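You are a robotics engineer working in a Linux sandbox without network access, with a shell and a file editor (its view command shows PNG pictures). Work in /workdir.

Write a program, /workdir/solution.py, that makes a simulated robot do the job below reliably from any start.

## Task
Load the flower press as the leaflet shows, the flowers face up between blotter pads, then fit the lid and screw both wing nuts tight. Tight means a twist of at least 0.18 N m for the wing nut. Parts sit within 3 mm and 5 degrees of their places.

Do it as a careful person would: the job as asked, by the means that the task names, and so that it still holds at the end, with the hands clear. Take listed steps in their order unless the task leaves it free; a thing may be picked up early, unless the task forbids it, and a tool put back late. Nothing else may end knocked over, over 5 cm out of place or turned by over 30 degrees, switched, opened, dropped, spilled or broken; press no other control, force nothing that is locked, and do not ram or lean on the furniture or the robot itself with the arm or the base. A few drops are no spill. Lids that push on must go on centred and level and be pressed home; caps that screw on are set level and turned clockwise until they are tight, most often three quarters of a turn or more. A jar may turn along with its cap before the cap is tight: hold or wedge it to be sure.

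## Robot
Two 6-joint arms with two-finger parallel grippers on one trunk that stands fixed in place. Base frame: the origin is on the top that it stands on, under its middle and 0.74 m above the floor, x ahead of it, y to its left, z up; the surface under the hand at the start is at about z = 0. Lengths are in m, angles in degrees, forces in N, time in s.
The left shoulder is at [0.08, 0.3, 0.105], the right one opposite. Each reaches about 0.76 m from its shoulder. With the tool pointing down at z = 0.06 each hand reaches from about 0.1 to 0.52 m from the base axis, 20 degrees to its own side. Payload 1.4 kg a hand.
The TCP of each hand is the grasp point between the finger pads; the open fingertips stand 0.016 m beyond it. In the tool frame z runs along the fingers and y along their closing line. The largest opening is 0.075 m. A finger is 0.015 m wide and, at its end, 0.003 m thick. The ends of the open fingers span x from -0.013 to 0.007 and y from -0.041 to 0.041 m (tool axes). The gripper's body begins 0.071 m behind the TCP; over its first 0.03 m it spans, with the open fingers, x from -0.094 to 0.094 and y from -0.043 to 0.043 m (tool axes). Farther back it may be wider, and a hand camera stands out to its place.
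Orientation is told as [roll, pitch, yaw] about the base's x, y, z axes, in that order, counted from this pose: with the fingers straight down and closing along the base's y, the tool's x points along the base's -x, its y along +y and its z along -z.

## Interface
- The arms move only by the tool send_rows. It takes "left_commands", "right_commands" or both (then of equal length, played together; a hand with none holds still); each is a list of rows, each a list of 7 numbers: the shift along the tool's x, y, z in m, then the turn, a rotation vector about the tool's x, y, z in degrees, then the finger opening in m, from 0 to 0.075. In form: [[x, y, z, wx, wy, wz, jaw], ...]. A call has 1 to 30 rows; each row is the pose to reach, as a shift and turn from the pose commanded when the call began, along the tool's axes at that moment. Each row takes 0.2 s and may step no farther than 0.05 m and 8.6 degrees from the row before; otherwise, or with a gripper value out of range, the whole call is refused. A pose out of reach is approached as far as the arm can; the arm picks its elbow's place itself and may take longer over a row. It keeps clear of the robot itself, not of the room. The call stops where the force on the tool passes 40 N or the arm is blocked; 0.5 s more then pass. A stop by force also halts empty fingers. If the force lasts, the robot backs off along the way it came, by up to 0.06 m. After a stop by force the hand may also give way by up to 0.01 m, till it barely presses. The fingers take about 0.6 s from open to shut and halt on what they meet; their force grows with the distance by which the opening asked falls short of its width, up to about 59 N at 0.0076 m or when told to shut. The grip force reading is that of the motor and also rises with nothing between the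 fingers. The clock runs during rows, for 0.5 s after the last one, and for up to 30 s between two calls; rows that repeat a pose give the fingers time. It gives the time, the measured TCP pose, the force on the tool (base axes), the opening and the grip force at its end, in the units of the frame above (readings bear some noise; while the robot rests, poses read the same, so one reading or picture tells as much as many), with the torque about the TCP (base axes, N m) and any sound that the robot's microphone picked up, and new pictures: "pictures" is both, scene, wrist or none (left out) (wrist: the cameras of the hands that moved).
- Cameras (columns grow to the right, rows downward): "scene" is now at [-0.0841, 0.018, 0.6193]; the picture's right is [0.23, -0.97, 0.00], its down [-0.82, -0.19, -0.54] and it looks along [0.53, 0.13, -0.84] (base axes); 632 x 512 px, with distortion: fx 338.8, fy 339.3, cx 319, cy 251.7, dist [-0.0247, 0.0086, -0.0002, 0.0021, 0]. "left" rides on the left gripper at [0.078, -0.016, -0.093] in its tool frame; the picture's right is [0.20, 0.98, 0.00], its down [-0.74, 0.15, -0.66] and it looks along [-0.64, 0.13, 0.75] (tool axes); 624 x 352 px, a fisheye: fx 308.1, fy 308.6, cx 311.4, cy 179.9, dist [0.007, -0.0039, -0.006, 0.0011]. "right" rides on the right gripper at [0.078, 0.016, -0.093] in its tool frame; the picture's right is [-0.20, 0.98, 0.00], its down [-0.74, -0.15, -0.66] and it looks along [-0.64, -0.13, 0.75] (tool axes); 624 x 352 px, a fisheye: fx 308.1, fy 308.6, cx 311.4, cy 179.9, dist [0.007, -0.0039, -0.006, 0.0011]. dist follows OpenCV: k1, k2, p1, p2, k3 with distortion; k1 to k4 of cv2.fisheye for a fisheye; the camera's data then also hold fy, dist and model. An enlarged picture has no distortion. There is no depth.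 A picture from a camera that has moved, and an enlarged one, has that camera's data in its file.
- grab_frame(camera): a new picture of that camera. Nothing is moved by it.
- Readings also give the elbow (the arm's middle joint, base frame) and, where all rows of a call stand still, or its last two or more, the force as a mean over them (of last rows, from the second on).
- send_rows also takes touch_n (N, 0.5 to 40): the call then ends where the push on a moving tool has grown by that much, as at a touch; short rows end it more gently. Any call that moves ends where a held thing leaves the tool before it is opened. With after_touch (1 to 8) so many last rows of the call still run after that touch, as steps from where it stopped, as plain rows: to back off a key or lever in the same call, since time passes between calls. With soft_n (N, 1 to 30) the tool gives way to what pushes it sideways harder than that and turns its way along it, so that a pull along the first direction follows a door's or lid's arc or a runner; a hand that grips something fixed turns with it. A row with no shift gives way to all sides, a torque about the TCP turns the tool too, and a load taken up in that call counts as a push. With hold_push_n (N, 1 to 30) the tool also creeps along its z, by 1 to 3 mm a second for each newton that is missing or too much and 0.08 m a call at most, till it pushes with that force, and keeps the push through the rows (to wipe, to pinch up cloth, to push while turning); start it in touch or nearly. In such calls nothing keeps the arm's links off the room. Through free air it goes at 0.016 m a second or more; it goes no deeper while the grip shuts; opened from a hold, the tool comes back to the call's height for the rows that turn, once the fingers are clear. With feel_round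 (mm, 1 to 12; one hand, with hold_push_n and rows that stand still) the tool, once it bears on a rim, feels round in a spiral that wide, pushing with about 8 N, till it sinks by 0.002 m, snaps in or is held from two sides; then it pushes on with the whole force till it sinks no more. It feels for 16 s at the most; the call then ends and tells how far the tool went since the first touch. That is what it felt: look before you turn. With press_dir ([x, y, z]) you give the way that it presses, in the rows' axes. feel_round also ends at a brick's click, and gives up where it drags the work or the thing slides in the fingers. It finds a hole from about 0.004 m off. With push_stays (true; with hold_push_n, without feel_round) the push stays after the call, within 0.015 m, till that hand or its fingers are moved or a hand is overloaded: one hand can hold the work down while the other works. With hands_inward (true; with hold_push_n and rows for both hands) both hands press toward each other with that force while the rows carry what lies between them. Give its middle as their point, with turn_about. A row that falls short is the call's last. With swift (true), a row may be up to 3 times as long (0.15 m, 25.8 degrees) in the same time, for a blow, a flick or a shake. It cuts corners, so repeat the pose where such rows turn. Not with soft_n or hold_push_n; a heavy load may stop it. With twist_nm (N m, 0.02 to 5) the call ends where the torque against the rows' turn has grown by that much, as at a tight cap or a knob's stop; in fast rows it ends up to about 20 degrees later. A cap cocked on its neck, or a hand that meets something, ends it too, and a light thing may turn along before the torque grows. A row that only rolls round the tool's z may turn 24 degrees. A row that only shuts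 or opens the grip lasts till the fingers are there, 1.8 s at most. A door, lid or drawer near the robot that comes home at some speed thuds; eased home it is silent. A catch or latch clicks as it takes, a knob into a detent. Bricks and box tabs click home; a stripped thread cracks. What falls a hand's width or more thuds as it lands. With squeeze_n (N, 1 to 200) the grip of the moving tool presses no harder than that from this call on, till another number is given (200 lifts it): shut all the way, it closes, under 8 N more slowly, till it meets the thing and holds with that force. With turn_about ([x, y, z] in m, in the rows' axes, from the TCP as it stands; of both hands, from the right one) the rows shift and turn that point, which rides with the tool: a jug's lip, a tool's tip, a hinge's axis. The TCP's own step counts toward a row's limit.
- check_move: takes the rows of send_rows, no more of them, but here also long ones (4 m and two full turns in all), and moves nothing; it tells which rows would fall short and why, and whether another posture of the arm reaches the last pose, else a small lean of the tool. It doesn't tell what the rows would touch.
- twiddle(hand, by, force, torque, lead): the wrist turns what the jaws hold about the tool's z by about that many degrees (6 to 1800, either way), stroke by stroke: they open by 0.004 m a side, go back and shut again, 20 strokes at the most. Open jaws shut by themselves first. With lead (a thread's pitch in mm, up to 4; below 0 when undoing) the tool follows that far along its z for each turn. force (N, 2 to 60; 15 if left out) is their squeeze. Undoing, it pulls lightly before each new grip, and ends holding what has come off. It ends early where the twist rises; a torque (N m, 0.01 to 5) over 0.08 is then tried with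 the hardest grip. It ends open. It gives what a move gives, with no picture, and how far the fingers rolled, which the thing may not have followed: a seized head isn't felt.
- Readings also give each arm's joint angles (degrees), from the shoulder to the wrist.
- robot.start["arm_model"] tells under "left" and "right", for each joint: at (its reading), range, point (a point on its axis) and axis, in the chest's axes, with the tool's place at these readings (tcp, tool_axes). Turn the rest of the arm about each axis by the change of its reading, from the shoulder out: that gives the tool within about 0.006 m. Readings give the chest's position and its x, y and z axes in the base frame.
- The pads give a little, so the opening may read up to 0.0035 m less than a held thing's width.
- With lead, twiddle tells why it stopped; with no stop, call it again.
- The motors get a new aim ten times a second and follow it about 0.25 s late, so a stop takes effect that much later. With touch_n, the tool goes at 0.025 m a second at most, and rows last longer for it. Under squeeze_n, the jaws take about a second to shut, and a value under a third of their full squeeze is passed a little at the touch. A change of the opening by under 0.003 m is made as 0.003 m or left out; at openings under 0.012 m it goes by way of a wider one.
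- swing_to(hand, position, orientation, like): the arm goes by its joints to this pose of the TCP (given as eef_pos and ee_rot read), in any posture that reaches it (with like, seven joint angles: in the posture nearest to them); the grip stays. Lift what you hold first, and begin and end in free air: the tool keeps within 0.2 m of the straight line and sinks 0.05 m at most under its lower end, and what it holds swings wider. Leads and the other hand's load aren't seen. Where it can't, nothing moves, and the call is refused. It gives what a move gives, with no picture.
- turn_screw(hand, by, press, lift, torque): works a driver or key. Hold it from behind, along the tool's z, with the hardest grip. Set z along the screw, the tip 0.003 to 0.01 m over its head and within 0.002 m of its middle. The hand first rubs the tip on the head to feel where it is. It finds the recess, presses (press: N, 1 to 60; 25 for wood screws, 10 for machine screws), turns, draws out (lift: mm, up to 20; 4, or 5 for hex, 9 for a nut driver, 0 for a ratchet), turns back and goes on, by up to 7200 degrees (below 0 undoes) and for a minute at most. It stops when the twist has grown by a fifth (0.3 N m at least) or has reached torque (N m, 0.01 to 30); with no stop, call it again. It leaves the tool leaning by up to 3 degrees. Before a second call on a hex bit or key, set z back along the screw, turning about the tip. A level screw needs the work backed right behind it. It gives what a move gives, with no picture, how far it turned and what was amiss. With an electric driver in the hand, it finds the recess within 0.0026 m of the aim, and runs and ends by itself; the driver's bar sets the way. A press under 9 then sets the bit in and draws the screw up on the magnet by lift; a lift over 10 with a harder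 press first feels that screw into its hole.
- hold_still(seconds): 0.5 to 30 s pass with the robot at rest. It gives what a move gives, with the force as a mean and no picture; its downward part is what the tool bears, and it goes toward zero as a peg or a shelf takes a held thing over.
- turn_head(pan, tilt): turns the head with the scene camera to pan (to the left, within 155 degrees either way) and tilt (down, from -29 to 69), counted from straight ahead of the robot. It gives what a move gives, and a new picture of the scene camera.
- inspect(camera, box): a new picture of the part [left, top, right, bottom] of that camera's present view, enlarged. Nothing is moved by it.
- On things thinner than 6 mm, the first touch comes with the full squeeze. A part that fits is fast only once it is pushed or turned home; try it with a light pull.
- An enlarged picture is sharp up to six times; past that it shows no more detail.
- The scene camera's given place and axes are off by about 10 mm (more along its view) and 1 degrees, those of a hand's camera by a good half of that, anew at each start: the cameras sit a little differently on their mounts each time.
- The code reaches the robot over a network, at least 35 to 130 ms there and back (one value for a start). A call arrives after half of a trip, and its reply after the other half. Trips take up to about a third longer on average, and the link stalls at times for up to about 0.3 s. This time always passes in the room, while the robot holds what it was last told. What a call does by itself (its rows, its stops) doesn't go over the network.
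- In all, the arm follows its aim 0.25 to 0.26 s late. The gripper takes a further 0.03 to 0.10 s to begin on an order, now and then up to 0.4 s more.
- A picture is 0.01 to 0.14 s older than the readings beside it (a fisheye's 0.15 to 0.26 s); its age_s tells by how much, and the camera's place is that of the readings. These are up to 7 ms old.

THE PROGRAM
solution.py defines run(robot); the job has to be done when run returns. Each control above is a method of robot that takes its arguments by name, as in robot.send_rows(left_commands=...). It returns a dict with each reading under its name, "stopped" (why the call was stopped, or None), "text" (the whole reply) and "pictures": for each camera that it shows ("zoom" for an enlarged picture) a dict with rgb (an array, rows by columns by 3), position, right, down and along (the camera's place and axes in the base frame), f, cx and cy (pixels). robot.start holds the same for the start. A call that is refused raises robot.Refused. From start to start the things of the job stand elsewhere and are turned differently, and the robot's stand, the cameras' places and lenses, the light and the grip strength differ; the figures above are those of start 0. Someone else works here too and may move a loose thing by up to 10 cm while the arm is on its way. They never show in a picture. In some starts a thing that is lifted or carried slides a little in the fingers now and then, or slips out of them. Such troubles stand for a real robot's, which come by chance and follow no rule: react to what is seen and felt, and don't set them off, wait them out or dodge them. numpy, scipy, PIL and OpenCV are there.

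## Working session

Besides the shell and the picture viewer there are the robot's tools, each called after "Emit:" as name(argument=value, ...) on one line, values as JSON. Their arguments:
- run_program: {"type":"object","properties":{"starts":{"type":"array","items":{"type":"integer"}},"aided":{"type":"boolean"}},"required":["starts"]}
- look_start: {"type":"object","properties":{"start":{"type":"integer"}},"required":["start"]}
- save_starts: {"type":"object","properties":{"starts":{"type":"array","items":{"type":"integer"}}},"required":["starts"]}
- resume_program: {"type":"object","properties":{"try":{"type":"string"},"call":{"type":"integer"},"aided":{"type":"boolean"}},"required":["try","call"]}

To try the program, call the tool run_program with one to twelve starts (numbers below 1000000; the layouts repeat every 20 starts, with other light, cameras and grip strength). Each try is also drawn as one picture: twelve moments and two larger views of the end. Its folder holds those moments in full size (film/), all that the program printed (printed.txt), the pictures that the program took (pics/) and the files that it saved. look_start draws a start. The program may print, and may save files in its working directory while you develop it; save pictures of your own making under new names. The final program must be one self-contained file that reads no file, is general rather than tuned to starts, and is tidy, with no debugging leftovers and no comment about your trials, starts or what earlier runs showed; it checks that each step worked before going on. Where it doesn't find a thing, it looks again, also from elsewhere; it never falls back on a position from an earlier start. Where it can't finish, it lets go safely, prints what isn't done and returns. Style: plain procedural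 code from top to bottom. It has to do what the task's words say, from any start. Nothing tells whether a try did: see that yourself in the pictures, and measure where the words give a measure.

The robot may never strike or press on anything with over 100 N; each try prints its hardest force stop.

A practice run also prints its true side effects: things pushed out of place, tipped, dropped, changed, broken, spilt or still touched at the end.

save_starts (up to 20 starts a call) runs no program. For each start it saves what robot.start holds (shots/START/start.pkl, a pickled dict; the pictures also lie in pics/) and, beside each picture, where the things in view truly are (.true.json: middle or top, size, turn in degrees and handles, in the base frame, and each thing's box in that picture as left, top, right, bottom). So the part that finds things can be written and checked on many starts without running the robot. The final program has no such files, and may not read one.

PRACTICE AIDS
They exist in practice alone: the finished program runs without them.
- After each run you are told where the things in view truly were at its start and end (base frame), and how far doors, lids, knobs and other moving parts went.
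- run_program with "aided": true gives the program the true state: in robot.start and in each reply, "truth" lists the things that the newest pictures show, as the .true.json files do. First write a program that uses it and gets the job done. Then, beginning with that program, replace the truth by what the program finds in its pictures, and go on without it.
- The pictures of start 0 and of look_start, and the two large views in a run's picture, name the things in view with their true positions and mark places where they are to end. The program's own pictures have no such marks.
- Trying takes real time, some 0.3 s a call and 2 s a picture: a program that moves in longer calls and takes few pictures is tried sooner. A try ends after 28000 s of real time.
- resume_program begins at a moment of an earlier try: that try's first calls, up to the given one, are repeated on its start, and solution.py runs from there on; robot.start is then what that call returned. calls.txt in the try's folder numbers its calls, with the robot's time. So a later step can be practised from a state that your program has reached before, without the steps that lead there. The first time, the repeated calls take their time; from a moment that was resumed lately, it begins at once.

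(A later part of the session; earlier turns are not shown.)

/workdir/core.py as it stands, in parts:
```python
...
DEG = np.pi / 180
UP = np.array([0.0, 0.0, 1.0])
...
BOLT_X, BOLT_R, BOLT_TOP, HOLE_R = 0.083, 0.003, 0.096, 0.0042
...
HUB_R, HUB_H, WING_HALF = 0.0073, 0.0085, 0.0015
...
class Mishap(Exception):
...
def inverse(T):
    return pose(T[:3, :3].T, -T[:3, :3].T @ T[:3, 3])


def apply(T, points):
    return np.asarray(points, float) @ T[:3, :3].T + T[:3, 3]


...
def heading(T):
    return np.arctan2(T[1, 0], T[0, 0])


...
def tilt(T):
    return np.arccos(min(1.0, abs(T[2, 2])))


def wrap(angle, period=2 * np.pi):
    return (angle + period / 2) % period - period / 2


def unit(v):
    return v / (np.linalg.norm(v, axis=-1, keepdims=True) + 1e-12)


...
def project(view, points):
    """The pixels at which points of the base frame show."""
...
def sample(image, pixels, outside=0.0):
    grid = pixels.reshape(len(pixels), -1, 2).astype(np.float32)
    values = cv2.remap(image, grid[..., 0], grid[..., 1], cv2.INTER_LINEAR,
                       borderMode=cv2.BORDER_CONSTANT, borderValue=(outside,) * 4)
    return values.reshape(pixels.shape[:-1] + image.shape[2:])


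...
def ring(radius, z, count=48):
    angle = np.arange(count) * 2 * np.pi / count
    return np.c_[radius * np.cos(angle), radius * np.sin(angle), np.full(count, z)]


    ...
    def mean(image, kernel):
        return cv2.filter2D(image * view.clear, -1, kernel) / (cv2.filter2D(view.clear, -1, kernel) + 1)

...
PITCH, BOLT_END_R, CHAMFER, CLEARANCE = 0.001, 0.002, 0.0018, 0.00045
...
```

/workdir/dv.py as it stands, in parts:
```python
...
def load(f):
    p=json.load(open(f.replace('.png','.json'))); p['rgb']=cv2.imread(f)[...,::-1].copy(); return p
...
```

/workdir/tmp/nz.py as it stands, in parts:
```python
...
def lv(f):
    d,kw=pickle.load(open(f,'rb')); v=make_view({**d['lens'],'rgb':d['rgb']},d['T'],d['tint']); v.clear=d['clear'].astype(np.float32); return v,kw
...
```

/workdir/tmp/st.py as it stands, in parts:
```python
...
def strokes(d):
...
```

View /workdir/tmp/a.png

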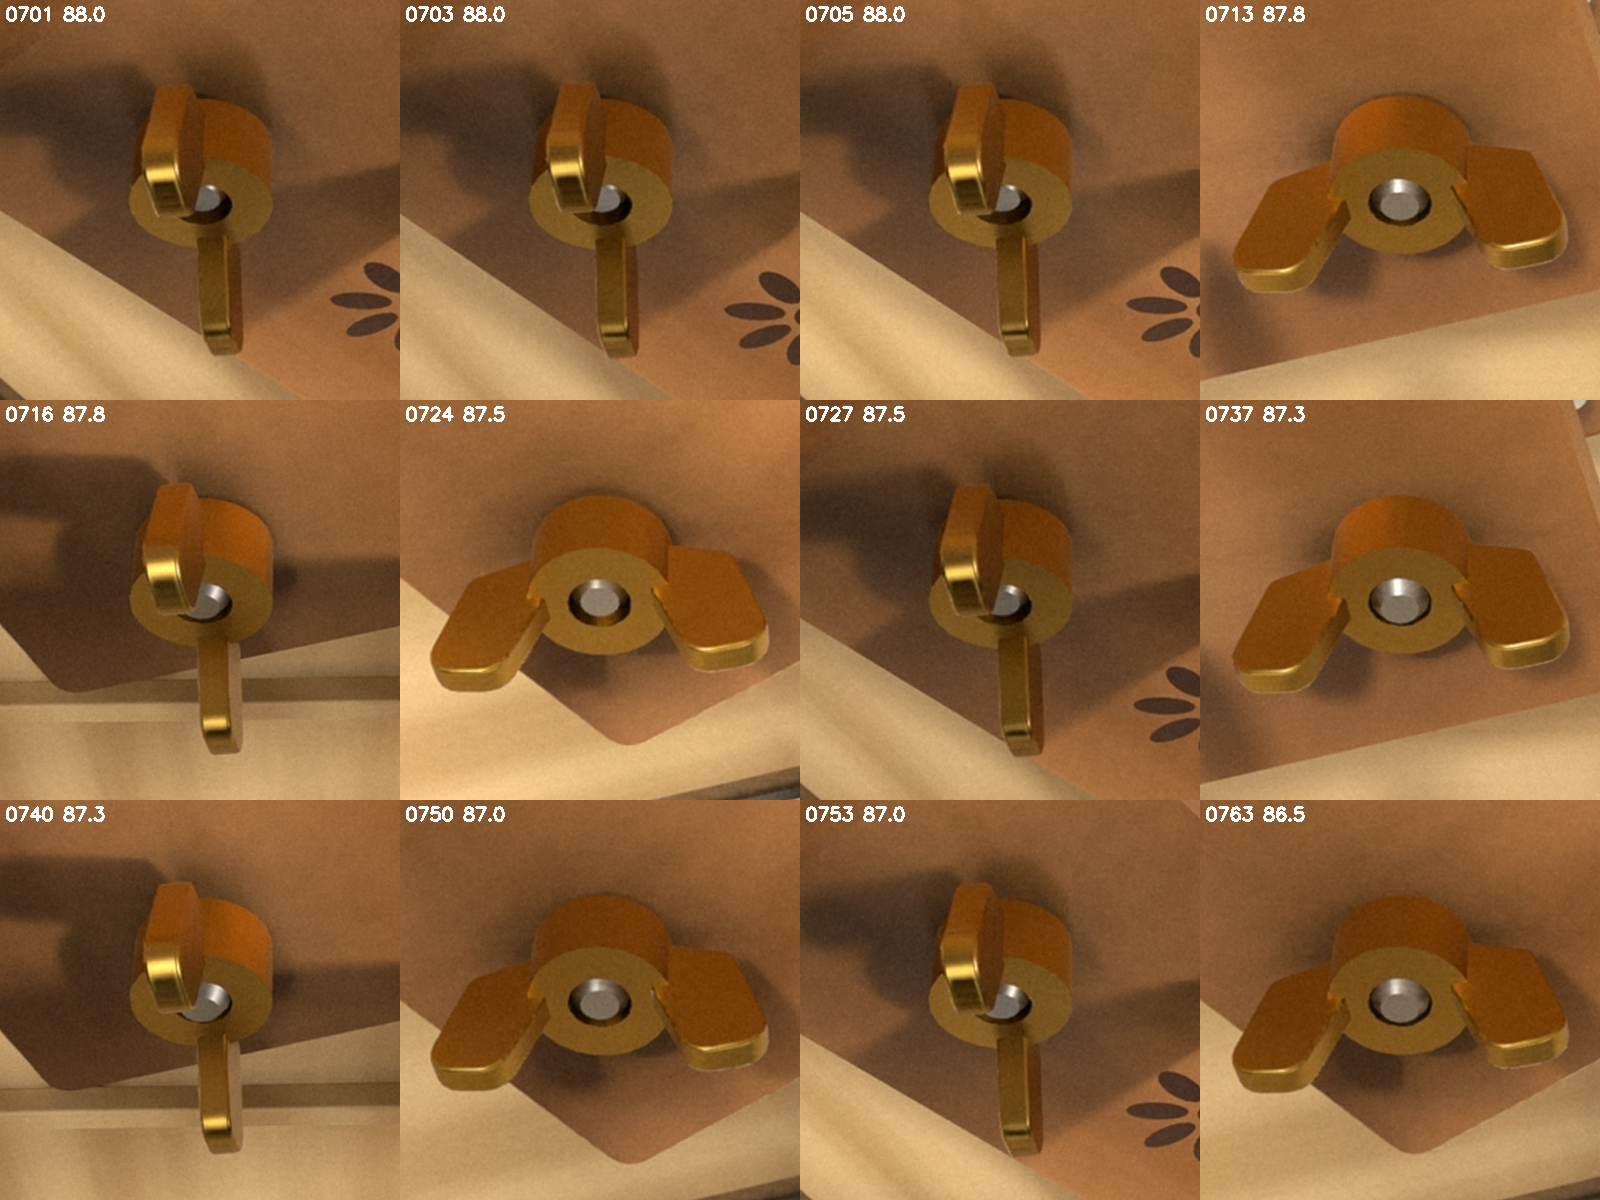

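```bash
cd /workdir; cat tmp/nz2.py | head -50; cat src/30_cam.py | sed -n 1,138p; sed -n 1,100p src/40_edges.py
```

```text
import pickle,numpy as np
np.set_printoptions(precision=2,suppress=True,linewidth=200)
res=pickle.load(open('tmp/nz.pkl','rb')); rows=[]
for d,A,R in res:
    z={}; cs=[]
    top=R[0]['top']; base=[]
    for r in R:
        z[r['side']]=r['z']-(0.5 if r['free'][0]=='T' else 0.15)
        if len(z)==2 and r['after'] is not None: cs.append((r['after']-(z[1]-z[-1]),r['free'][0],r['after'],z[1],z[-1]))
    good=[c[0] for c in cs[-5:-1]]
    const=np.median(good)
    sl=[c[2] for c in cs]; 
    far=A[A[:,7]>118]; near=A[A[:,7]<=118]
    f=lambda B,s:(np.median(B[B[:,1]==s,4]),B[B[:,1]==s,4].std())
    pre=[r['before'] for r in R if r['before'] is not None and r['z']>top+2]
    print(d[5:],'const %.2f'%const,'(%.2f)'%np.std(good),'base %.2f'%np.median(pre),'| far +%.2f(%.2f) -%.2f(%.2f)'%(*f(far,1),*f(far,-1)),'| near +%.2f(%.2f) -%.2f(%.2f)'%(*f(near,1),*f(near,-1)),'| end %.1f %.1f top %.1f'%(z[1],z[-1],top))
    rows.append((const,f(far,1)[0]-f(far,-1)[0],f(near,1)[0]-f(near,-1)[0],z[1],z[-1],f(near,1)[0],f(near,-1)[0],top,np.median(pre),f(far,1)[0],f(far,-1)[0]))
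X=np.array(rows); X=X[[('034_start13' not in r[0]) for r in res]]
print('const sd',X[:,0].std(),'mean',X[:,0].mean(),'resid far',(X[:,0]-X[:,1]).mean(),(X[:,0]-X[:,1]).std(),'near',(X[:,0]-X[:,2]).mean(),(X[:,0]-X[:,2]).std())
for k in (3,4): print('end',X[:,k].mean(),X[:,k].std(),'corr near',(X[:,k]+X[:,k+2]).mean(),(X[:,k]+X[:,k+2]).std(),'far',(X[:,k]+X[:,k+6]).std(),'rel top',(X[:,k]+X[:,k+2]-X[:,7]).mean(),(X[:,k]+X[:,k+2]-X[:,7]).std())
# ---------------------------------------------------------------- pictures

def camera_pose(picture):
    return pose(squared([picture["right"], picture["down"], picture["along"]]), picture["position"])


def project(view, points):
    """The pixels at which points of the base frame show."""
    lens = view.lens
    x, y, z = np.moveaxis((np.asarray(points, float) - view.T[:3, 3]) @ view.T[:3, :3], -1, 0)
    if lens.get("model") == "fisheye":
        radius = np.hypot(x, y) + 1e-12
        angle = np.minimum(np.arctan2(radius, z), 1.5)
        scale = angle * np.polyval([*lens["dist"][::-1], 1], angle ** 2) / radius
        u, v = x * scale, y * scale
    else:
        u, v = x / np.maximum(z, 1e-3), y / np.maximum(z, 1e-3)
        if "dist" in lens:
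            k1, k2, p1, p2, k3 = lens["dist"]
            r2 = np.minimum(u * u + v * v, 4)
            scale = 1 + r2 * (k1 + r2 * (k2 + r2 * k3))
            u, v = (u * scale + 2 * p1 * u * v + p2 * (r2 + 2 * u * u),
                    v * scale + p1 * (r2 + 2 * v * v) + 2 * p2 * u * v)
    return np.stack([lens["cx"] + lens["f"] * u, lens["cy"] + lens.get("fy", lens["f"]) * v], -1).clip(-3e3, 3e3)


def sample(image, pixels, outside=0.0):
    grid = pixels.reshape(len(pixels), -1, 2).astype(np.float32)
    values = cv2.remap(image, grid[..., 0], grid[..., 1], cv2.INTER_LINEAR,
                       borderMode=cv2.BORDER_CONSTANT, borderValue=(outside,) * 4)
    return values.reshape(pixels.shape[:-1] + image.shape[2:])


def lens_of(picture):
    return {"size": np.shape(picture["rgb"])[:2], **{k: v for k, v in picture.items() if k != "rgb"}}


def make_view(picture, T, tint):
    """A picture with its camera's pose, and two hue maps that count from the board's colour."""
    rgb = np.asarray(picture["rgb"], np.float32) + 4
    log = np.log(rgb)
    tint = (0, 0) if tint is None else tint
    view = Bag(lens=lens_of(picture), T=T, rgb=rgb,
               red=log[..., 0] - log[..., 1] - np.float32(tint[0]),
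               yellow=log[..., 1] - log[..., 2] - np.float32(tint[1]),
               light=rgb.mean(2), clear=np.ones(rgb.shape[:2], np.float32))
    view.clear[:3] = view.clear[-3:] = view.clear[:, :3] = view.clear[:, -3:] = 0
    return view


def hide(view, corners, margin=3):
    """Marks the part of the picture that a convex body covers."""
    corners = np.asarray(corners)
    share = np.linspace(0, 1, 5)[:, None, None, None]
    points = (corners[:, None] * share + corners[None] * (1 - share)).reshape(-1, 3)
    hull = cv2.convexHull(project(view, points).round().astype(np.int32))
    view.clear = view.clear.copy()
    cv2.fillConvexPoly(view.clear, hull, 0)
    cv2.polylines(view.clear, [hull], True, 0, 2 * margin + 1)


def finger_parts(width):
    """Convex pieces of both fingers, in the tool's frame."""
    rings = np.array([(16, -5.2, 5.5, 0, 3.2), (-3, -20, 5.5, 0, 6), (-24, -34.5, 6.5, 1, 12),
                      (-47.5, -45.5, 7, 3, 22), (-77.5, -25, 9, 6, 29)]) / 1000
    return [np.array([(x, side * (width / 2 + y), z) for z, back, front, inner, outer in rings[k:k + 2]
                      for x in (back, front) for y in (inner, outer)]) for side in (-1, 1) for k in range(4)]


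def hand_view(arm, points=None):
    """What the hand's camera sees now; enlarged round the points if there are any."""
    camera = tool(arm) @ arm.eye
    if points is not None:
        picture = job.robot.inspect(camera=arm.name, box=zoom_box(arm.lens, camera, points))["pictures"]["zoom"]
    else:
        picture = (arm.reply.get("pictures") or job.robot.grab_frame(camera=arm.name)["pictures"])[arm.name]
    view = make_view(picture, camera, arm.tint)
    for part in finger_parts(arm.width):
        hide(view, apply(tool(arm), part), 2 + round(picture["f"] / 300) if arm.tips else 18)
    return view


def zoom_box(lens, camera, points):
    pixels = project(Bag(lens=lens, T=camera), points)
    height, width = lens["size"]
    low, high = pixels.min(0).clip(0, [width - 20, height - 20]), pixels.max(0).clip(20, [width, height])
    return [int(low[0]), int(low[1]), int(high[0]), int(high[1])]


def scene_view(points):
    """An enlarged picture from the scene camera that takes in these points."""
    camera = nudged(job.scene_given, job.scene_errors)
    picture = job.robot.inspect(camera="scene", box=zoom_box(job.scene_lens, camera, points))["pictures"]["zoom"]
    view = make_view(picture, camera, job.scene_tint)
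    for arm in job.arms:
        T, places, _ = chain(arm, posture(arm))
        spine = [arm.points[0] * [1, 1, 0], *places[1:5], T[:3, 3] - 0.06 * T[:3, 2]]
        for a, b in zip(spine, spine[1:]):
            hide(view, np.vstack([box_corners(0.03, 0.03, -0.03, 0.03) + end for end in (a, b)]))
        for part in finger_parts(arm.width) + [box_corners(0.1, 0.045, -0.11, -0.07)]:
            hide(view, apply(T, part))
    return view


def box_corners(half_x, half_y, low, high):
    return np.array([(x, y, z) for x in (-half_x, half_x) for y in (-half_y, half_y) for z in (low, high)])


def ground_grid(centre, half_x, half_y, z, cell):
    xs, ys = np.arange(-half_x, half_x + 1e-9, cell), np.arange(-half_y, half_y + 1e-9, cell)
    return np.stack(np.broadcast_arrays(centre[0] + xs[:, None], centre[1] + ys[None], z), -1)


def ramp(values, low, high):
    return np.clip((values - low) / (high - low), 0, 1).astype(np.float32)


def likeness(view, kind):
    """From 0 to 1, how much each pixel has the colour of this kind of thing."""
    red, yellow = (cv2.GaussianBlur(channel, (0, 0), 0.8) for channel in (view.red, view.yellow))
    if kind == "pad":
        return ramp(red + 0.5 * yellow, -0.09, -0.19) * ramp(yellow, -0.6, -0.45)
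    if kind in ("base", "lid"):
        return ramp(red, 0.07, 0.15) * ramp(yellow, -0.15, -0.02) * ramp(yellow - red, 0.4, 0.2)
    if kind == "board":
        return ramp(np.abs(red), 0.08, 0.04) * ramp(np.abs(yellow), 0.14, 0.08)
    if kind == "green":
        return ramp(red, -0.19, -0.3) * ramp(yellow, -0.2, -0.05)
    if kind == "brass":
        return ramp(yellow - 0.5 * red, 0.15, 0.35)
    rosy = ramp(red - 0.45 * yellow, 0.16, 0.3) * ramp(yellow, -0.12, -0.28)
    if kind == "purple":
        return rosy * ramp(red + 0.4 * yellow, 0.07, 0.01)
    if kind == "pink":
        return rosy * ramp(red + 0.4 * yellow, 0.01, 0.07)
    return ramp(yellow - red, 0.18, 0.42)


# ---------------------------------------------------------------- fitting known shapes to pictures

# An edge point holds: place, direction along the edge, direction across it, rounding and its look.
PALE_ENDS, DARK_LINE, RED_ENDS, LIGHT_ENDS = range(4)
SEARCH = (14, 10, 6, 4, 2.5, 2)
WIDE_SEARCH = (24, 16, 10, 6, 4, 2.5, 2)


def straight(a, b, across, look, step=0.005, rounding=0.0):
    a, b = np.array(a, float), np.array(b, float)
    count = max(2, round(np.linalg.norm(b - a) / step))
    return np.array([[*a + (b - a) * (k + 0.5) / count, *unit(b - a), *across, rounding, look]
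                     for k in range(count)])


def oval(centre, rx, ry, count, look, inward=False, yaw=0.0):
    angle = (np.arange(count) + 0.5) * 2 * np.pi / count
    cos, sin, zero = np.cos(angle), np.sin(angle), np.zeros(count)
    R = spin(yaw * UP).T
    return np.c_[np.c_[rx * cos, ry * sin, zero] @ R + centre, unit(np.c_[-rx * sin, ry * cos, zero]) @ R,
                 unit(np.c_[ry * cos, rx * sin, zero]) @ R * (-1 if inward else 1), zero, zero + look]


def placed(T, edges):
    R = T[:3, :3].T
    return np.c_[apply(T, edges[:, :3]), edges[:, 3:6] @ R, edges[:, 6:9] @ R, edges[:, 9:]]


def slab_edges(kind, camera, bolts_from=0.0, holes=True):
    """The edges of a slab, from the middle of its top, as a camera at this place sees them."""
    length, width, thick = SLAB[kind]
    inset, bevel = (0.0002, 0.0) if kind == "pad" else (0.0016, 0.0015)
    parts = []
    for out, far, along, half in (((1, 0, 0), length, (0, 1, 0), width), ((0, 1, 0), width, (1, 0, 0), length)):
        for sign in (-1, 1):
            out_, along_ = sign * np.array(out, float), (half - 0.005) * np.array(along, float)
            near = kind != "pad" and camera @ out_ > far
            middle = (far - inset) * out_ - (thick - bevel if near else bevel) * UP
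            parts.append(straight(middle - along_, middle + along_, out_, PALE_ENDS if kind == "pad" else RED_ENDS,
                                  0.006 if half > 0.05 else 0.003, bevel))
    if kind == "pad":
        parts += [oval((k * SPOT_PITCH, 0, 0), SPOT_R, SPOT_R, 28, DARK_LINE) for k in (-1, 0, 1)]
    if kind != "base" and holes:
        parts += [oval((k * BOLT_X, 0, -0.7 * bevel), HOLE_R, HOLE_R, 10, LIGHT_ENDS, True) for k in (-1, 1)]
    if kind == "lid":
        for x, size in ((-0.04, 0.008), (0.0, 0.012), (0.04, 0.008)):
            for yaw in np.arange(8) * 45 * DEG:
                centre = (x + size * np.cos(yaw), size * np.sin(yaw), 0)
                parts.append(oval(centre, 0.5 * size, 0.24 * size, 4, LIGHT_ENDS, True, yaw))
    if kind == "base":
        for x in (-BOLT_X, BOLT_X):
            across = unit(np.cross(UP, camera - (x, 0, 0)))
            top = BOLT_TOP - RESTING_TOP["base"] - 0.002
            parts += [straight((x, 0, min(bolts_from + 0.003, top - 0.005)), (x, 0, top), side * across,
                               RED_ENDS, 0.005, -0.9 * BOLT_R) for side in (-1, 1)]
    return np.vstack(parts)


def outline_points(view, edges):
    """Where edges lie as seen from the camera: a rounded edge shows at its silhouette."""
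    side = unit(np.cross(edges[:, 3:6], edges[:, :3] - view.T[:3, 3]))
    side *= np.sign((side * edges[:, 6:9]).sum(1))[:, None]
    return edges[:, :3] + edges[:, 9:10] * side, side


def find_edges(view, edges, search):
    """For each edge point, the pixel nearby at which the picture shows such an edge."""
    points, side = outline_points(view, edges)
    pixel = project(view, points)
    along = unit(project(view, points + 1e-4 * edges[:, 3:6]) - pixel)
    normal = along[:, ::-1] * [-1, 1]
    normal *= np.sign(((project(view, points + 1e-4 * side) - pixel) * normal).sum(1))[:, None]
    offsets = np.arange(-search - 4, search + 4.1, 0.5)
    grid = (pixel[:, None, None] + offsets[None, :, None, None] * normal[:, None, None]
            + np.array([-1.2, 0, 1.2])[None, None, :, None] * along[:, None, None])
    look = edges[:, 10].astype(int)
    profile = np.choose(look[:, None], [sample(channel, grid, 1.0).mean(2)
                                        for channel in (view.rgb[..., 2], view.light, view.red, view.light)])
    brightness = np.where(look[:, None] == RED_ENDS, 1.0, gaussian_filter1d(profile, 4, axis=1))
    response = np.where(look[:, None] == DARK_LINE, gaussian_filter1d(profile, 2.0, axis=1, order=2, truncate=6),
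                        -gaussian_filter1d(profile, 2.0, axis=1, order=1))
    strength = response / brightness / np.array([0.015, 0.002, 0.008, 0.015])[look][:, None]
    peak = (response > np.roll(response, 1, 1)) & (response >= np.roll(response, -1, 1)) & (np.abs(offsets) <= search)
    score = np.where(peak & (strength > 1), np.minimum(strength, 3 + 0.1 * strength), 0)
    score *= np.exp(-0.5 * (offsets / search) ** 2)
    rows, best = np.arange(len(edges)), score.argmax(1).clip(1, len(offsets) - 2)
    before, top, after = (response[rows, best + k] for k in (-1, 0, 1))
    shift = offsets[best] + 0.25 * np.clip((before - after) / np.minimum(before - 2 * top + after, -1e-9), -1, 1)
    found = pixel + shift[:, None] * normal
    visible = sample(view.clear, pixel[:, None])[:, 0] > 0.99
    usable = visible & (score[rows, best] > 0) & (sample(view.clear, found[:, None])[:, 0] > 0.99)
    return points, found, normal, usable, visible


def fit_shape(view, T, edges, spread, searches):
    """Fits a shape's pose to the picture. Spread is how far the first guess may be off, as a twist."""
    guess, prior = T, np.diag(1 / np.asarray(spread, float) ** 2)
    for search in searches:
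        points, found, normal, usable, visible = find_edges(view, placed(T, edges), search)
        if usable.sum() < 12:
```

```bash
cd /workdir; cat > tmp/nb.py <<'E'
import sys; sys.path.insert(0,'/workdir'); sys.path.insert(0,'/workdir/tmp')
from dv import *
import re, st
from nz import lv
def bolt_rise(view, T):
    """How far the end of its bolt stands above a nut's underside, and how plainly it shows"""
    away = unit((T[:3, 3] - view.T[:3, 3]) * [1, 1, 0])
    rim = ring(BOLT_END_R, 0, 60); rim = rim[rim @ away > 0.8 * BOLT_END_R]
    heights = np.arange(0.003, 0.0125, 0.00005)
    hub = apply(T, HUB_H * UP)
    pts = hub + rim + (heights[:, None, None] - HUB_H) * UP
    blue = sample(np.log(view.rgb[..., 2]), project(view, pts)).mean(1)
    hue = sample(view.red + view.yellow, project(view, pts)).mean(1)
    e1 = -gaussian_filter1d(blue, 4, order=1); e2 = gaussian_filter1d(hue, 4, order=1)
    lin = sample(view.rgb[..., 2], project(view, pts)).mean(1); e3=-gaussian_filter1d(lin, 4, order=1)
    return heights[e1.argmax()], e1.max(), heights[e2.argmax()], e2.max(), heights[e3.argmax()], e3.max()/lin.max()
def one(d):
    ck=sorted(glob.glob(d+'/ck_lid*.pkl'))
    if not ck: return None
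    J=pickle.load(open(ck[0],'rb'))[1]; out=[]
    for f in sorted(glob.glob(d+'/views/*_nut.pkl')):
        v,kw=lv(f); T0,T=kw['T0'],kw['T']
        if not(0.08<T0[2,3]<0.1) or tilt(T0)>1e-6: continue
        side=int(np.sign(apply(inverse(J['press']),T[:3,3])[0]))
        r=bolt_rise(v,T)
        cam=v.T[:3,3]-T[:3,3]; az=np.arctan2(-cam[1],-cam[0])
        out.append((int(f.split('/')[-1][:4]),side,T0[2,3]*1000,(BOLT_TOP-r[0]-T0[2,3])*1000,r[1],(BOLT_TOP-r[2]-T0[2,3])*1000,r[3],(BOLT_TOP-r[4]-T0[2,3])*1000,r[5],cam[2]*1000,az/DEG,wrap(heading(T)-az,np.pi)/DEG))
    R=st.strokes(d)
    return d,np.array(out),[{k:r[k] for k in r if k!='r'} for r in R]
if __name__=='__main__':
    from multiprocessing import Pool
    ds=[d for a in sys.argv[1:] for d in sorted(glob.glob('runs/%s*'%a))]
    res=[r for r in Pool(2).map(one,ds,1) if r]
    pickle.dump(res,open('tmp/nb.pkl','wb'))
E
nproc; time python3 tmp/nb.py 040 039 038 037 036 035 034; python3 - <<'E'
import pickle,numpy as np
np.set_printoptions(precision=2,suppress=True,linewidth=200)
res=pickle.load(open('/workdir/tmp/nb.pkl','rb')); print(len(res))
for d,A,R in res:
    if d.endswith('040_start46'): print(A[np.argsort(A[:,1],kind='stable')])
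E
```

```text
2
33
[[607.    -1.    91.73  -0.63   0.04  -6.78   0.03  -3.98   0.03  83.28  63.08   9.21]
 [613.    -1.    91.29  -0.64   0.1   -0.64   0.07  -0.59   0.05  84.07  80.68  14.52]
 [619.    -1.    90.79  -0.59   0.04  -5.94   0.03  -2.79   0.03  83.85  86.39   9.39]
 [625.    -1.    90.29  -0.64   0.12  -0.64   0.09  -0.54   0.06  83.5   80.5   15.18]
 [631.    -1.    89.8   -1.75   0.06  -5.05   0.05  -1.7    0.04  84.15  86.39   8.67]
 [639.    -1.    89.29  -0.79   0.16  -0.79   0.13  -0.69   0.06 103.62  -7.06 -78.29]
 [642.    -1.    89.29  -0.74   0.14  -0.79   0.11  -0.64   0.06  82.34  80.87  14.03]
 [663.    -1.    88.8   -0.8    0.17  -0.85   0.13  -0.7    0.06 102.66  -6.84 -78.33]
 [666.    -1.    88.8   -0.8    0.17  -0.85   0.11  -0.75   0.06  82.9   81.95  11.74]
 [687.    -1.    88.3   -0.8    0.2   -0.85   0.15  -0.7    0.04 102.46  -7.18 -77.55]
 [690.    -1.    88.3   -0.8    0.2   -0.85   0.13  -0.7    0.08  83.17  81.85  13.6 ]
 [713.    -1.    87.8   -0.8    0.2   -0.85   0.15  -0.7    0.04 102.34  -6.96 -76.89]
 [716.    -1.    87.8   -0.75   0.21  -0.8    0.15  -0.7    0.08  82.94  82.62  13.39]
 [737.    -1.    87.31  -0.61   0.17  -0.66   0.12  -0.61   0.04 103.34  -5.96 -77.95]
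 [740.    -1.    87.31  -0.56   0.11  -0.61   0.09  -0.51   0.06  83.49  82.57  13.59]
 [776.    -1.    86.81  -0.66   0.07  -0.66   0.07   3.44   0.03 102.28  -6.08 -78.5 ]
 [779.    -1.    86.81  -0.61   0.09  -0.61   0.08  -0.56   0.05  82.55  82.58  13.01]
 [802.    -1.    86.31  -0.46   0.07  -0.46   0.06   3.69   0.03 102.78  -6.09 -79.3 ]
 [805.    -1.    86.31  -0.36   0.09  -0.41   0.08  -0.31   0.05  82.7   81.24  13.76]
 [836.    -1.    85.82  -0.22   0.07  -0.22   0.07   3.88   0.03 102.31  -5.28 -80.86]
 [839.    -1.    85.82  -0.07   0.1   -0.12   0.08  -0.02   0.05  82.13  80.01  14.3 ]
 [472.     1.    91.93  -4.13   0.07  -7.23   0.04  -4.08   0.06  84.29  59.02   9.83]
 [474.     1.    91.93   0.12   0.09   0.12   0.05   0.12   0.05  84.53  55.49  13.46]
 [476.     1.    91.93   0.02   0.07  -7.08   0.05   0.07   0.03  82.94  55.45  13.32]
 [481.     1.    91.46   0.34   0.13   0.34   0.07   0.34   0.04  82.53 -69.3  -31.78]
 [483.     1.    91.46   0.24   0.14   0.24   0.09   0.29   0.06  83.76 -68.66 -32.16]
 [488.     1.    91.34  -6.69   0.07  -6.69   0.05   0.86   0.03  83.67  22.76  12.98]
 [490.     1.    91.34   0.46   0.08   0.46   0.05   0.46   0.04  82.81  22.68  13.57]
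 [495.     1.    90.97   0.28   0.14   0.28   0.09   0.33   0.03  81.13 -68.36 -32.31]
 [497.     1.    90.97   0.28   0.15   0.28   0.1    0.28   0.06  85.31 -68.84 -31.64]
 [499.     1.    90.97   0.28   0.14   0.28   0.09   0.33   0.04  82.45 -68.43 -32.19]
 [504.     1.    90.84   0.36   0.06   0.36   0.04   0.41   0.04  84.53  19.43  13.5 ]
 [506.     1.    90.84   0.41   0.07   0.41   0.04   0.41   0.05  83.68  19.72  13.28]
 [511.     1.    90.46   0.34   0.15   0.34   0.1    0.34   0.07  83.89 -72.12 -31.61]
 [513.     1.    90.46   1.54   0.05  -5.76   0.04   1.54   0.03  83.48  63.62  13.5 ]
 [515.     1.    90.46   0.29   0.13   0.24   0.09   0.29   0.04  82.61 -70.96 -32.57]
 [517.     1.    90.46   1.44   0.05  -5.71   0.04   1.39   0.03  82.7   63.6   13.69]
 [519.     1.    90.46   0.24   0.14   0.24   0.1    0.29   0.05  83.51 -71.52 -32.38]
 [524.     1.    90.34  -5.54   0.05  -5.54   0.04  -5.54   0.02  83.7   21.83  11.86]
 [526.     1.    90.34  -5.49   0.07  -5.49   0.05   0.41   0.04  81.72  20.82  13.54]
 [528.     1.    90.34  -5.59   0.06  -5.59   0.04  -5.59   0.03  84.49  20.87  13.62]
 [533.     1.    89.97   0.33   0.14   0.33   0.1    0.33   0.05  82.9  -69.12 -31.19]
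 [535.     1.    89.97   0.18   0.15   0.18   0.12   0.23   0.07  84.05 -68.86 -31.35]
 [537.     1.    89.97   0.23   0.13   0.23   0.1    0.28   0.06  82.25 -68.21 -31.96]
 [542.     1.    89.84  -5.24   0.06  -5.24   0.05   0.41   0.04  84.2   19.04  14.93]
 [544.     1.    89.84  -5.04   0.05  -5.04   0.04  -3.29   0.03  83.06  21.24  11.85]
 [550.     1.    89.45   0.35   0.07   0.3    0.06   0.45   0.03  83.95  64.23  11.69]
 [552.     1.    89.45   0.3    0.1    0.25   0.07   0.4    0.03  83.8   62.66  13.39]
 [650.     1.    88.97   0.13   0.13   0.08   0.1    0.23   0.06 104.44 -26.74 -75.4 ]
 [653.     1.    88.97   0.13   0.13   0.08   0.1    0.28   0.05  84.64  64.66  14.16]
 [655.     1.    88.97   0.18   0.12   0.13   0.09   0.28   0.05  83.57  65.35  13.23]
 [674.     1.    88.46   0.14   0.17   0.14   0.13   0.24   0.07 104.3  -27.11 -77.02]
 [677.     1.    88.46   0.04   0.15   0.04   0.09   0.14   0.06  85.76  63.25  13.24]
 [679.     1.    88.46   0.09   0.14   0.04   0.1    0.19   0.07  83.14  63.16  13.37]
 [698.     1.    87.96   0.14   0.17   0.09   0.12   0.24   0.07 104.39 -27.13 -76.83]
 [701.     1.    87.96   0.04   0.12  -0.01   0.08   0.19   0.05  81.56  62.82  14.13]
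 [703.     1.    87.96  -0.01   0.2   -0.06   0.13   0.09   0.07  85.38  64.06  12.6 ]
 [705.     1.    87.96  -0.01   0.14  -0.06   0.09   0.14   0.06  83.04  63.35  13.34]
 [724.     1.    87.46   0.09   0.17   0.04   0.14   0.24   0.05 103.37 -26.39 -78.26]
 [727.     1.    87.46  -0.01   0.19  -0.06   0.13   0.09   0.06  82.82  61.79  14.49]
 [750.     1.    86.97   0.18   0.18   0.13   0.14   0.28   0.05 104.68 -26.79 -78.18]
 [753.     1.    86.97   0.08   0.2   -0.02   0.15   0.18   0.07  83.99  61.79  14.08]
 [763.     1.    86.47   0.28   0.22   0.23   0.15   0.33   0.05 104.93 -27.   -76.45]
 [766.     1.    86.47   0.18   0.14   0.13   0.1    0.23   0.07  83.66  62.9   14.26]
 [789.     1.    85.98   0.42   0.08   0.37   0.07   0.47   0.03 104.92 -26.45 -78.22]
 [792.     1.    85.98   0.17   0.1    0.17   0.09   0.27   0.05  82.97  62.15  13.88]
 [815.     1.    85.48   0.57   0.06   0.52   0.06   4.67   0.03 104.2  -26.79 -78.03]
 [818.     1.    85.48   0.32   0.1    0.32   0.09   0.42   0.05  84.99  61.92  14.23]
 [820.     1.    85.48   0.37   0.1    0.37   0.08   0.47   0.06  84.34  62.95  13.01]]
real	0m39.032s
user	0m34.482s
sys	0m5.953s
```

```bash
cd /workdir; cat > tmp/nb2.py <<'E'
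import pickle,numpy as np
np.set_printoptions(precision=2,suppress=True,linewidth=200)
res=pickle.load(open('tmp/nb.pkl','rb')); rows=[]
for d,A,R in res:
    off={}; info=''
    for s in (1,-1):
        B=A[(A[:,1]==s)&(A[:,2]+A[:,3]>87.3)&(A[:,2]+A[:,3]<92)&(A[:,4]>0.1)]
        off[s]=np.median(B[:,3]) if len(B) else np.nan
        info+=' %+.2f(%.2f,%d/%d)'%(off[s],B[:,3].std() if len(B) else 9,len(B),(A[:,1]==s).sum())
    z={}; seq=[]
    for r in R:
        z[r['side']]=r['z']-(0.5 if r['free'][0]=='T' else 0.15)+off[r['side']]
        if len(z)==2 and r['after'] is not None:
            big=max([np.linalg.norm(v[0]) for v in r.get('r',{}).values()],default=0)
            if min(z.values())<88.6: seq.append('%s%.1f/%.1f:%.1f'%('+' if r['side']>0 else '-',z[1]-80,z[-1]-80,r['after']))
    pre=[r['before'] for r in R if r['before'] is not None][:3]
    print(d[5:],info,'top %.1f'%R[0]['top'],'pre',pre,'end %.1f %.1f'%(z[1],z[-1]))
    print('     ',' '.join(seq))
E
python3 tmp/nb2.py
```

```text
040_start40  -0.16(0.14,17/33) -0.01(0.11,19/31) top 86.7 pre [-0.34, -0.34, -0.34] end 85.4 85.6
      +8.5/8.8:0.2 -8.5/8.3:0.3 +8.0/8.3:-0.0 -8.0/7.8:0.2 +7.5/7.8:0.4 -7.5/7.3:0.4 +7.0/7.3:0.3 -7.0/6.8:0.2 +6.5/6.8:0.2 -6.5/6.3:0.5 +6.0/6.3:-0.1 -6.0/5.8:0.4 +5.5/5.8:-0.0 -5.5/5.6:0.1
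040_start41  -0.20(0.06,11/28) -0.24(0.10,8/29) top 86.8 pre [-0.21, -0.21, -0.21] end 85.4 84.9
      +8.5/8.7:-0.6 -8.5/8.2:-0.8 +8.0/8.2:-0.7 -8.0/7.7:-0.9 +7.5/7.7:-0.8 -7.5/7.2:-0.8 -7.5/6.7:-0.8 -7.5/6.2:0.2 +7.0/6.2:0.5 +6.5/6.2:0.1 -6.5/5.5:0.7 +6.0/5.5:0.1 -6.0/5.1:0.4 +5.5/5.1:-0.1 -5.5/4.9:0.0
040_start42  -0.03(0.05,11/27) -0.42(0.06,8/26) top 86.2 pre [-0.0, -0.0, -0.0] end 85.4 84.9
      +8.6/8.7:-0.3 -8.6/8.2:-0.4 +8.1/8.2:-0.1 -8.1/7.7:-0.5 +7.6/7.7:-0.0 -7.6/7.2:-0.3 +7.1/7.2:-0.1 -7.1/6.7:-0.2 +6.6/6.7:-0.4 -6.6/6.2:0.5 +6.1/6.2:0.0 -6.1/5.5:0.4 +5.6/5.5:-0.1 -5.6/5.1:-0.0 +5.4/5.1:0.3
040_start43  -0.61(0.04,9/30) -0.09(0.15,11/28) top 86.3 pre [-0.2, -0.2, -0.2] end 84.7 85.9
      -8.4/9.1:-0.2 -8.4/8.6:0.1 +7.9/8.6:-0.1 -7.9/8.1:0.0 +7.4/8.1:-0.1 -7.4/7.6:-0.1 +6.9/7.6:-0.1 -6.9/7.1:-0.0 +6.4/7.1:0.2 -6.4/6.6:-0.1 +5.9/6.6:-0.5 -5.9/6.2:-0.1 +5.4/6.2:-0.9 -5.4/5.9:-0.2 +4.9/5.9:-0.3
040_start45  -0.00(0.12,18/35) -0.02(0.05,10/38) top 86.8 pre [0.1, 0.1, 0.1] end 85.3 85.0
      +8.5/8.7:-0.2 -8.5/8.2:-0.4 +8.0/8.2:-0.0 -8.0/7.7:-0.3 +7.5/7.7:-0.1 -7.5/7.2:-0.4 +7.0/7.2:-0.2 -7.0/6.7:-0.1 +6.5/6.7:-0.5 -6.5/6.2:0.6 +6.0/6.2:-0.2 -6.0/5.7:0.1 +5.5/5.7:-0.2 -5.5/5.2:-0.1 +5.3/5.2:0.1
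040_start46  +0.18(0.12,23/48) -0.80(0.06,7/21) top 86.4 pre [-0.14, -0.14, -0.14] end 85.5 84.9
      -9.2/8.5:-0.5 -9.2/8.0:-1.1 +8.7/8.0:-0.7 -8.7/7.5:-0.9 +8.2/7.5:-0.6 -8.2/7.0:-0.8 +7.7/7.0:-0.6 -7.7/6.5:-0.7 +7.2/6.5:-0.7 -7.2/6.0:0.9 +6.7/6.0:0.4 +6.2/6.0:-0.2 -6.2/5.5:0.2 +5.7/5.5:-0.1 -5.7/5.0:0.1 +5.5/5.0:-0.2
040_start47  +0.78(0.06,11/32) +0.18(0.05,8/32) top 86.2 pre [-0.17, -0.17, -0.17] end 85.4 85.0
      -9.1/8.2:-0.7 +8.6/8.2:-0.6 -8.6/7.7:-0.8 +8.1/7.7:-0.7 -8.1/7.2:-0.6 +7.6/7.2:-0.7 -7.6/6.7:-0.8 +7.1/6.7:-0.5 -7.1/6.2:0.7 +6.6/6.2:0.1 -6.6/5.7:0.4 +6.1/5.7:0.0 -6.1/5.2:0.4 +5.6/5.2:-0.1 -5.6/5.0:-0.2
040_start48  -1.07(0.08,12/36) -0.11(0.70,14/30) top 87.2 pre [0.85, 0.85, 0.85] end 85.1 85.4
      +8.3/9.7:0.9 -8.3/9.2:0.7 +7.8/9.2:0.8 -7.8/8.7:0.7 +7.3/8.7:0.9 -7.3/8.2:0.7 +6.8/8.2:0.7 -6.8/7.5:0.6 +6.3/7.5:1.0 -6.3/7.1:0.7 +5.6/7.1:-0.4 -5.6/6.6:-0.1 -5.6/6.1:0.6 +5.2/6.1:-0.0 -5.2/5.6:0.6 +5.1/5.6:0.7
040_start49  +0.12(0.10,10/30) -0.22(1.16,10/39) top 87.0 pre [0.19, 0.19, 0.19] end 85.5 84.8
      -8.9/8.6:0.5 +8.4/8.6:0.3 -8.4/8.1:0.4 +7.9/8.1:0.5 -7.9/7.6:0.7 +7.4/7.6:0.6 -7.4/6.9:0.4 +6.9/6.9:0.4 -6.9/6.5:0.5 +6.4/6.5:0.5 -6.4/6.0:1.0 +5.9/6.0:0.3 -5.9/5.5:0.7 +5.8/5.5:0.6 -5.8/4.8:0.8 +5.5/4.8:0.7
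040_start50  -2.25(0.10,14/37) -0.21(0.11,18/30) top 86.1 pre [-0.01, -0.01, -0.01] end 84.9 86.0
      -6.5/8.7:-0.0 -6.5/8.2:-0.1 +6.0/8.2:-0.7 -6.0/7.7:-0.8 +5.5/7.7:-2.1 -5.5/7.2:-1.7 -5.5/6.7:-1.1 +4.9/6.7:-1.5 -4.9/6.2:-1.1 +4.9/6.2:-1.0
040_start51  -0.37(0.04,10/26) -0.46(0.10,10/33) top 87.2 pre [-0.09, -0.09, -0.09] end 85.4 84.9
      +8.5/8.6:-0.0 -8.5/8.1:-0.0 +8.0/8.1:-0.2 -8.0/7.6:-0.3 +7.5/7.6:-0.3 -7.5/7.0:-0.4 +7.0/7.0:-0.3 -7.0/6.5:-0.1 +6.5/6.5:-0.4 -6.5/6.0:0.7 +6.0/6.0:0.1 -6.0/5.5:0.7 +5.5/5.5:-0.3 -5.5/5.0:0.1 +5.4/5.0:0.3
035_start20  -0.60(0.04,10/31) -0.46(0.07,11/30) top 87.0 pre [-0.21, -0.21, -0.21] end 85.3 85.8
      +8.5/8.7:-0.4 -8.5/8.2:-0.6 +8.0/8.2:-0.3 -8.0/7.7:-0.5 +7.5/7.7:-0.4 -7.5/7.2:-0.6 +7.0/7.2:-0.6 -7.0/6.7:-0.3 +6.5/6.7:-0.3 -6.5/6.2:0.2 +6.0/6.2:-0.1 -6.0/5.8:0.1 +5.5/5.8:-0.1
035_start21  -1.43(0.10,10/32) -0.08(0.12,10/26) top 86.7 pre [0.12, 0.12, 0.12] end 84.8 85.5
      -8.0/9.6:-0.3 -8.0/9.1:-0.3 +7.5/9.1:-0.4 -7.5/8.6:-0.6 +7.0/8.6:-0.4 -7.0/8.1:-0.5 +6.5/8.1:-0.5 -6.5/7.6:-0.6 +6.0/7.6:-0.4 -6.0/7.1:-0.5 +5.5/7.1:-1.5 -5.5/6.6:-1.2 -5.5/6.1:-0.7 +5.0/6.1:-0.9 -5.0/5.6:-0.6 +4.8/5.6:-0.6
035_start22  -0.17(0.32,11/35) +0.05(1.19,10/26) top 86.7 pre [0.27, 0.27, 0.27] end 84.5 85.4
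      +8.3/8.9:0.1 -8.3/8.4:-0.2 +7.8/8.4:-0.2 -7.8/7.9:-0.1 +7.3/7.9:-0.1 -7.3/7.4:-0.0 +6.6/7.4:-0.3 -6.6/7.0:-0.2 +6.1/7.0:-0.3 -6.1/6.5:-0.2 +5.6/6.5:-0.6 -5.6/6.0:-0.1 +5.1/6.0:-0.4 -5.1/5.5:-0.3 +4.6/5.5:-0.7 -4.6/5.4:-0.4
035_start24  -1.34(0.06,9/44) +0.18(0.11,11/37) top 86.5 pre [-0.19, -0.19, -0.19] end 85.0 85.3
      -7.8/9.5:-0.3 -7.8/9.0:-0.0 +7.3/9.0:-0.1 -7.3/8.5:-0.3 +6.8/8.5:-0.4 -6.8/8.0:-0.3 +6.3/8.0:-0.1 -6.3/7.5:-0.3 +6.1/7.5:-0.6 -6.1/7.0:-0.5 +5.5/7.0:-1.7 -5.5/6.3:-1.0 -5.5/6.2:-0.6 +5.1/6.2:-1.0 -5.1/5.5:-0.5 +5.0/5.5:-0.6
035_start25  -0.90(0.07,8/33) -0.14(0.06,8/31) top 86.4 pre [0.08, 0.08, 0.08] end 84.7 84.8
      -8.4/9.0:-0.1 +7.9/9.0:-0.1 -7.9/8.5:-0.3 +7.4/8.5:-0.3 -7.4/8.0:-0.3 +6.9/8.0:-0.1 -6.9/7.5:-0.3 +6.4/7.5:-0.3 -6.4/7.0:-0.3 +5.9/7.0:-1.0 -5.9/6.5:-0.6 +5.4/6.5:-1.1 -5.4/6.0:-0.7 -5.4/5.5:-0.3 +4.9/5.5:-0.8 -4.9/5.0:-0.3 +4.7/5.0:-0.3
035_start27  +0.73(0.20,9/36) +0.43(0.20,10/34) top 87.0 pre [0.08, 0.08, 0.26] end 85.1 84.7
      -8.8/8.4:-0.1 +8.2/8.4:0.1 -8.2/7.8:0.0 +7.7/7.8:0.0 -7.7/7.3:-0.2 +7.2/7.3:-0.2 -7.2/6.8:-0.1 +6.7/6.8:-0.2 -6.7/6.3:-0.1 +6.2/6.3:0.1 -6.2/5.8:0.5 +5.7/5.8:0.4 -5.7/5.3:0.5 +5.2/5.3:-0.2 -5.2/4.8:0.4 +5.1/4.8:0.3
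035_start28  -1.71(0.07,11/34) -0.15(0.09,10/30) top 86.4 pre [-0.11, -0.11, -0.11] end 85.1 85.3
      -7.5/9.1:-0.0 -7.5/8.6:0.2 +7.0/8.6:0.2 -7.0/8.1:0.1 +6.5/8.1:-0.0 -6.5/7.6:0.2 +6.0/7.6:-0.9 -6.0/7.2:-1.2 -6.0/6.7:-0.9 -6.0/6.0:-0.3 +5.2/6.0:-0.7 -5.2/5.5:-0.2 +5.1/5.5:-0.4
035_start29  -0.37(0.09,6/27) -0.25(0.07,6/29) top 86.2 pre [0.21, 0.21, 0.21] end 85.2 84.7
      -8.8/8.5:0.5 +8.3/8.5:0.4 -8.3/8.0:0.2 +7.8/8.0:0.2 -7.8/7.6:0.2 +7.3/7.6:0.2 -7.3/7.1:0.3 +6.8/7.1:0.3 -6.8/6.7:0.2 +6.3/6.7:0.5 -6.3/5.9:0.4 +5.8/5.9:0.3 -5.8/5.4:0.5 +5.3/5.4:0.3 -5.3/4.9:0.6 +5.2/4.9:0.6
035_start32  -0.42(0.06,10/32) -0.11(0.07,8/27) top 86.1 pre [-0.3, -0.3, -0.3] end 85.3 85.5
      -8.5/8.7:-0.1 +8.0/8.7:-0.1 -8.0/8.2:-0.1 +7.5/8.2:0.1 -7.5/7.7:-0.1 +7.0/7.7:-0.0 -7.0/7.2:-0.0 +6.5/7.2:-0.2 -6.5/6.7:-0.1 +6.0/6.7:-1.0 -6.0/6.2:-0.4 +5.5/6.2:-0.9 -5.5/5.7:-0.4 +5.3/5.7:-0.5
035_start33  -1.10(0.11,8/36) +0.23(0.12,8/30) top 86.3 pre [-0.39, -0.39, -0.39] end 84.8 85.5
      -8.0/9.1:-0.4 +7.4/9.1:-0.3 -7.4/8.6:-0.6 +6.9/8.6:-0.3 -6.9/8.1:-0.3 +6.4/8.1:-0.5 -6.4/7.6:-0.5 +5.9/7.6:-0.9 -5.9/7.1:-1.0 -5.9/6.6:-0.9 +5.4/6.6:-1.4 -5.4/6.1:-0.8 +4.9/6.1:-1.2 -4.9/5.6:-0.7 +4.8/5.6:-0.7
035_start34  +0.43(0.10,9/32) -0.32(0.04,7/30) top 87.2 pre [-0.08, -0.08, -0.25] end 85.3 85.0
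      -9.4/8.6:-0.3 +8.9/8.6:-0.4 -8.9/8.1:-0.4 +8.4/8.1:-0.2 -8.4/7.6:-0.5 +7.9/7.6:-0.2 -7.9/7.1:-0.2 +7.4/7.1:-0.2 -7.4/6.6:-0.3 +6.9/6.6:-0.3 -6.9/6.1:0.8 +6.4/6.1:0.4 +5.9/6.1:-0.2 -5.9/5.6:0.3 +5.4/5.6:-0.3 -5.4/5.1:-0.0 +5.3/5.1:-0.1
035_start37  -0.09(0.07,15/37) -0.29(0.07,15/35) top 86.4 pre [-0.71, -0.71, -0.71] end 85.4 85.6
      +8.5/8.7:-1.4 -8.5/8.2:-1.4 +8.0/8.2:-1.5 -8.0/7.7:-1.4 +7.5/7.7:-1.3 -7.5/7.2:-1.4 +7.0/7.2:-1.5 -7.0/6.7:-1.3 +6.5/6.7:-1.6 -6.5/6.2:-0.2 +6.0/6.2:-0.9 -6.0/5.7:-0.5 +5.5/5.7:-1.2 -5.5/5.6:-1.1
034_start10  -0.32(0.06,6/28) -0.10(0.08,9/28) top 86.0 pre [-0.29, -0.29, -0.29] end 84.8 85.5
      -6.4/6.7:0.1 +5.9/6.7:-0.8 -5.9/6.2:-0.1 +5.5/6.2:-0.6 -5.5/5.7:-0.2 +5.0/5.7:-0.7 -5.0/5.5:-0.6
034_start11  -1.06(0.08,6/30) -0.23(0.18,8/26) top 87.3 pre [0.17, 0.17, 0.17] end 84.6 85.7
      -6.9/8.0:-0.5 +6.4/8.0:-0.4 -6.4/7.4:-0.4 +5.6/7.4:-0.9 -5.6/6.9:-1.0 -5.6/6.4:-0.6 +5.2/6.4:-1.0 -5.2/5.9:-0.5 +4.7/5.9:-0.9 -4.7/5.7:-0.9
034_start13  -1.83(0.07,9/30) -0.24(0.05,9/29) top 86.5 pre [-0.12, -0.12, -0.12] end 84.7 86.4
      -5.5/7.1:-1.5 +5.0/7.1:-1.5 -5.0/6.6:-0.8 +4.7/6.6:-1.0
034_start15  +0.06(0.06,11/30) -0.58(0.09,12/33) top 86.4 pre [-0.35, -0.35, -0.35] end 85.4 85.2
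      -7.1/6.3:0.3 +6.6/6.3:-0.0 -6.6/5.8:0.5 +6.1/5.8:-0.0 -6.1/5.3:0.5 +5.6/5.3:-0.2 -5.6/5.2:-0.4
034_start16  -0.30(0.08,13/31) -0.22(0.13,16/32) top 86.8 pre [-0.01, -0.01, -0.01] end 84.7 85.5
      -7.0/7.2:-0.6 +6.3/7.2:-0.7 -6.3/6.6:-0.7 +5.9/6.6:-1.2 -5.9/6.2:-0.5 +5.4/6.2:-0.9 -5.4/5.7:-0.4 +4.9/5.7:-1.2 -4.9/5.5:-1.0
034_start18  -0.38(0.07,11/33) +0.04(0.07,9/31) top 86.7 pre [-0.88, -0.88, -0.88] end 84.8 85.4
      -6.9/7.6:-0.9 +6.4/7.6:-0.6 -6.4/7.1:-0.8 +5.9/7.1:-1.4 -5.9/6.6:-1.1 +5.4/6.6:-1.8 -5.4/6.0:-1.2 +4.9/6.0:-1.5 -4.9/5.5:-1.3 +4.8/5.5:-1.1
034_start19  +0.12(0.03,8/33) +0.59(0.13,7/26) top 86.4 pre [-0.0, -0.0, -0.0] end 84.8 85.4
      -7.4/7.7:0.1 +6.9/7.7:0.3 -6.9/7.2:0.3 +6.4/7.2:0.1 -6.4/6.6:0.1 +5.9/6.6:-0.6 -5.9/6.1:-0.2 +5.4/6.1:-0.6 -5.4/5.6:-0.1 +4.9/5.6:-0.2 -4.9/5.4:0.1
034_start3  +0.22(0.07,12/31) -0.23(0.13,12/33) top 86.9 pre [-0.33, -0.33, -0.33] end 85.3 85.4
      -8.0/7.3:-0.2 +7.5/7.3:-0.5 -7.5/6.8:-0.3 +7.0/6.8:-0.3 -7.0/6.3:0.3 +6.5/6.3:0.1 -6.5/5.8:0.8 +5.8/5.8:0.2 +5.4/5.8:-0.2 -5.4/5.4:0.1
034_start6  -0.11(0.11,32/60) -0.84(0.04,8/23) top 86.1 pre [-0.56, -0.56, -0.56] end 85.6 85.4
      -6.8/6.1:0.0 +6.3/6.1:-0.3 -6.3/5.6:-0.4 +5.8/5.6:-0.7 -5.8/5.4:-0.7
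034_start7  -0.41(0.02,5/30) -0.40(1.42,6/27) top 86.1 pre [-0.06, -0.06, -0.06] end 85.0 84.8
      -6.3/6.4:-0.2 +5.8/6.4:-0.2 -5.8/5.9:0.1 +5.3/5.9:-0.5 -5.3/5.4:-0.2 +5.0/5.4:-0.8 -5.0/4.9:-0.4
```

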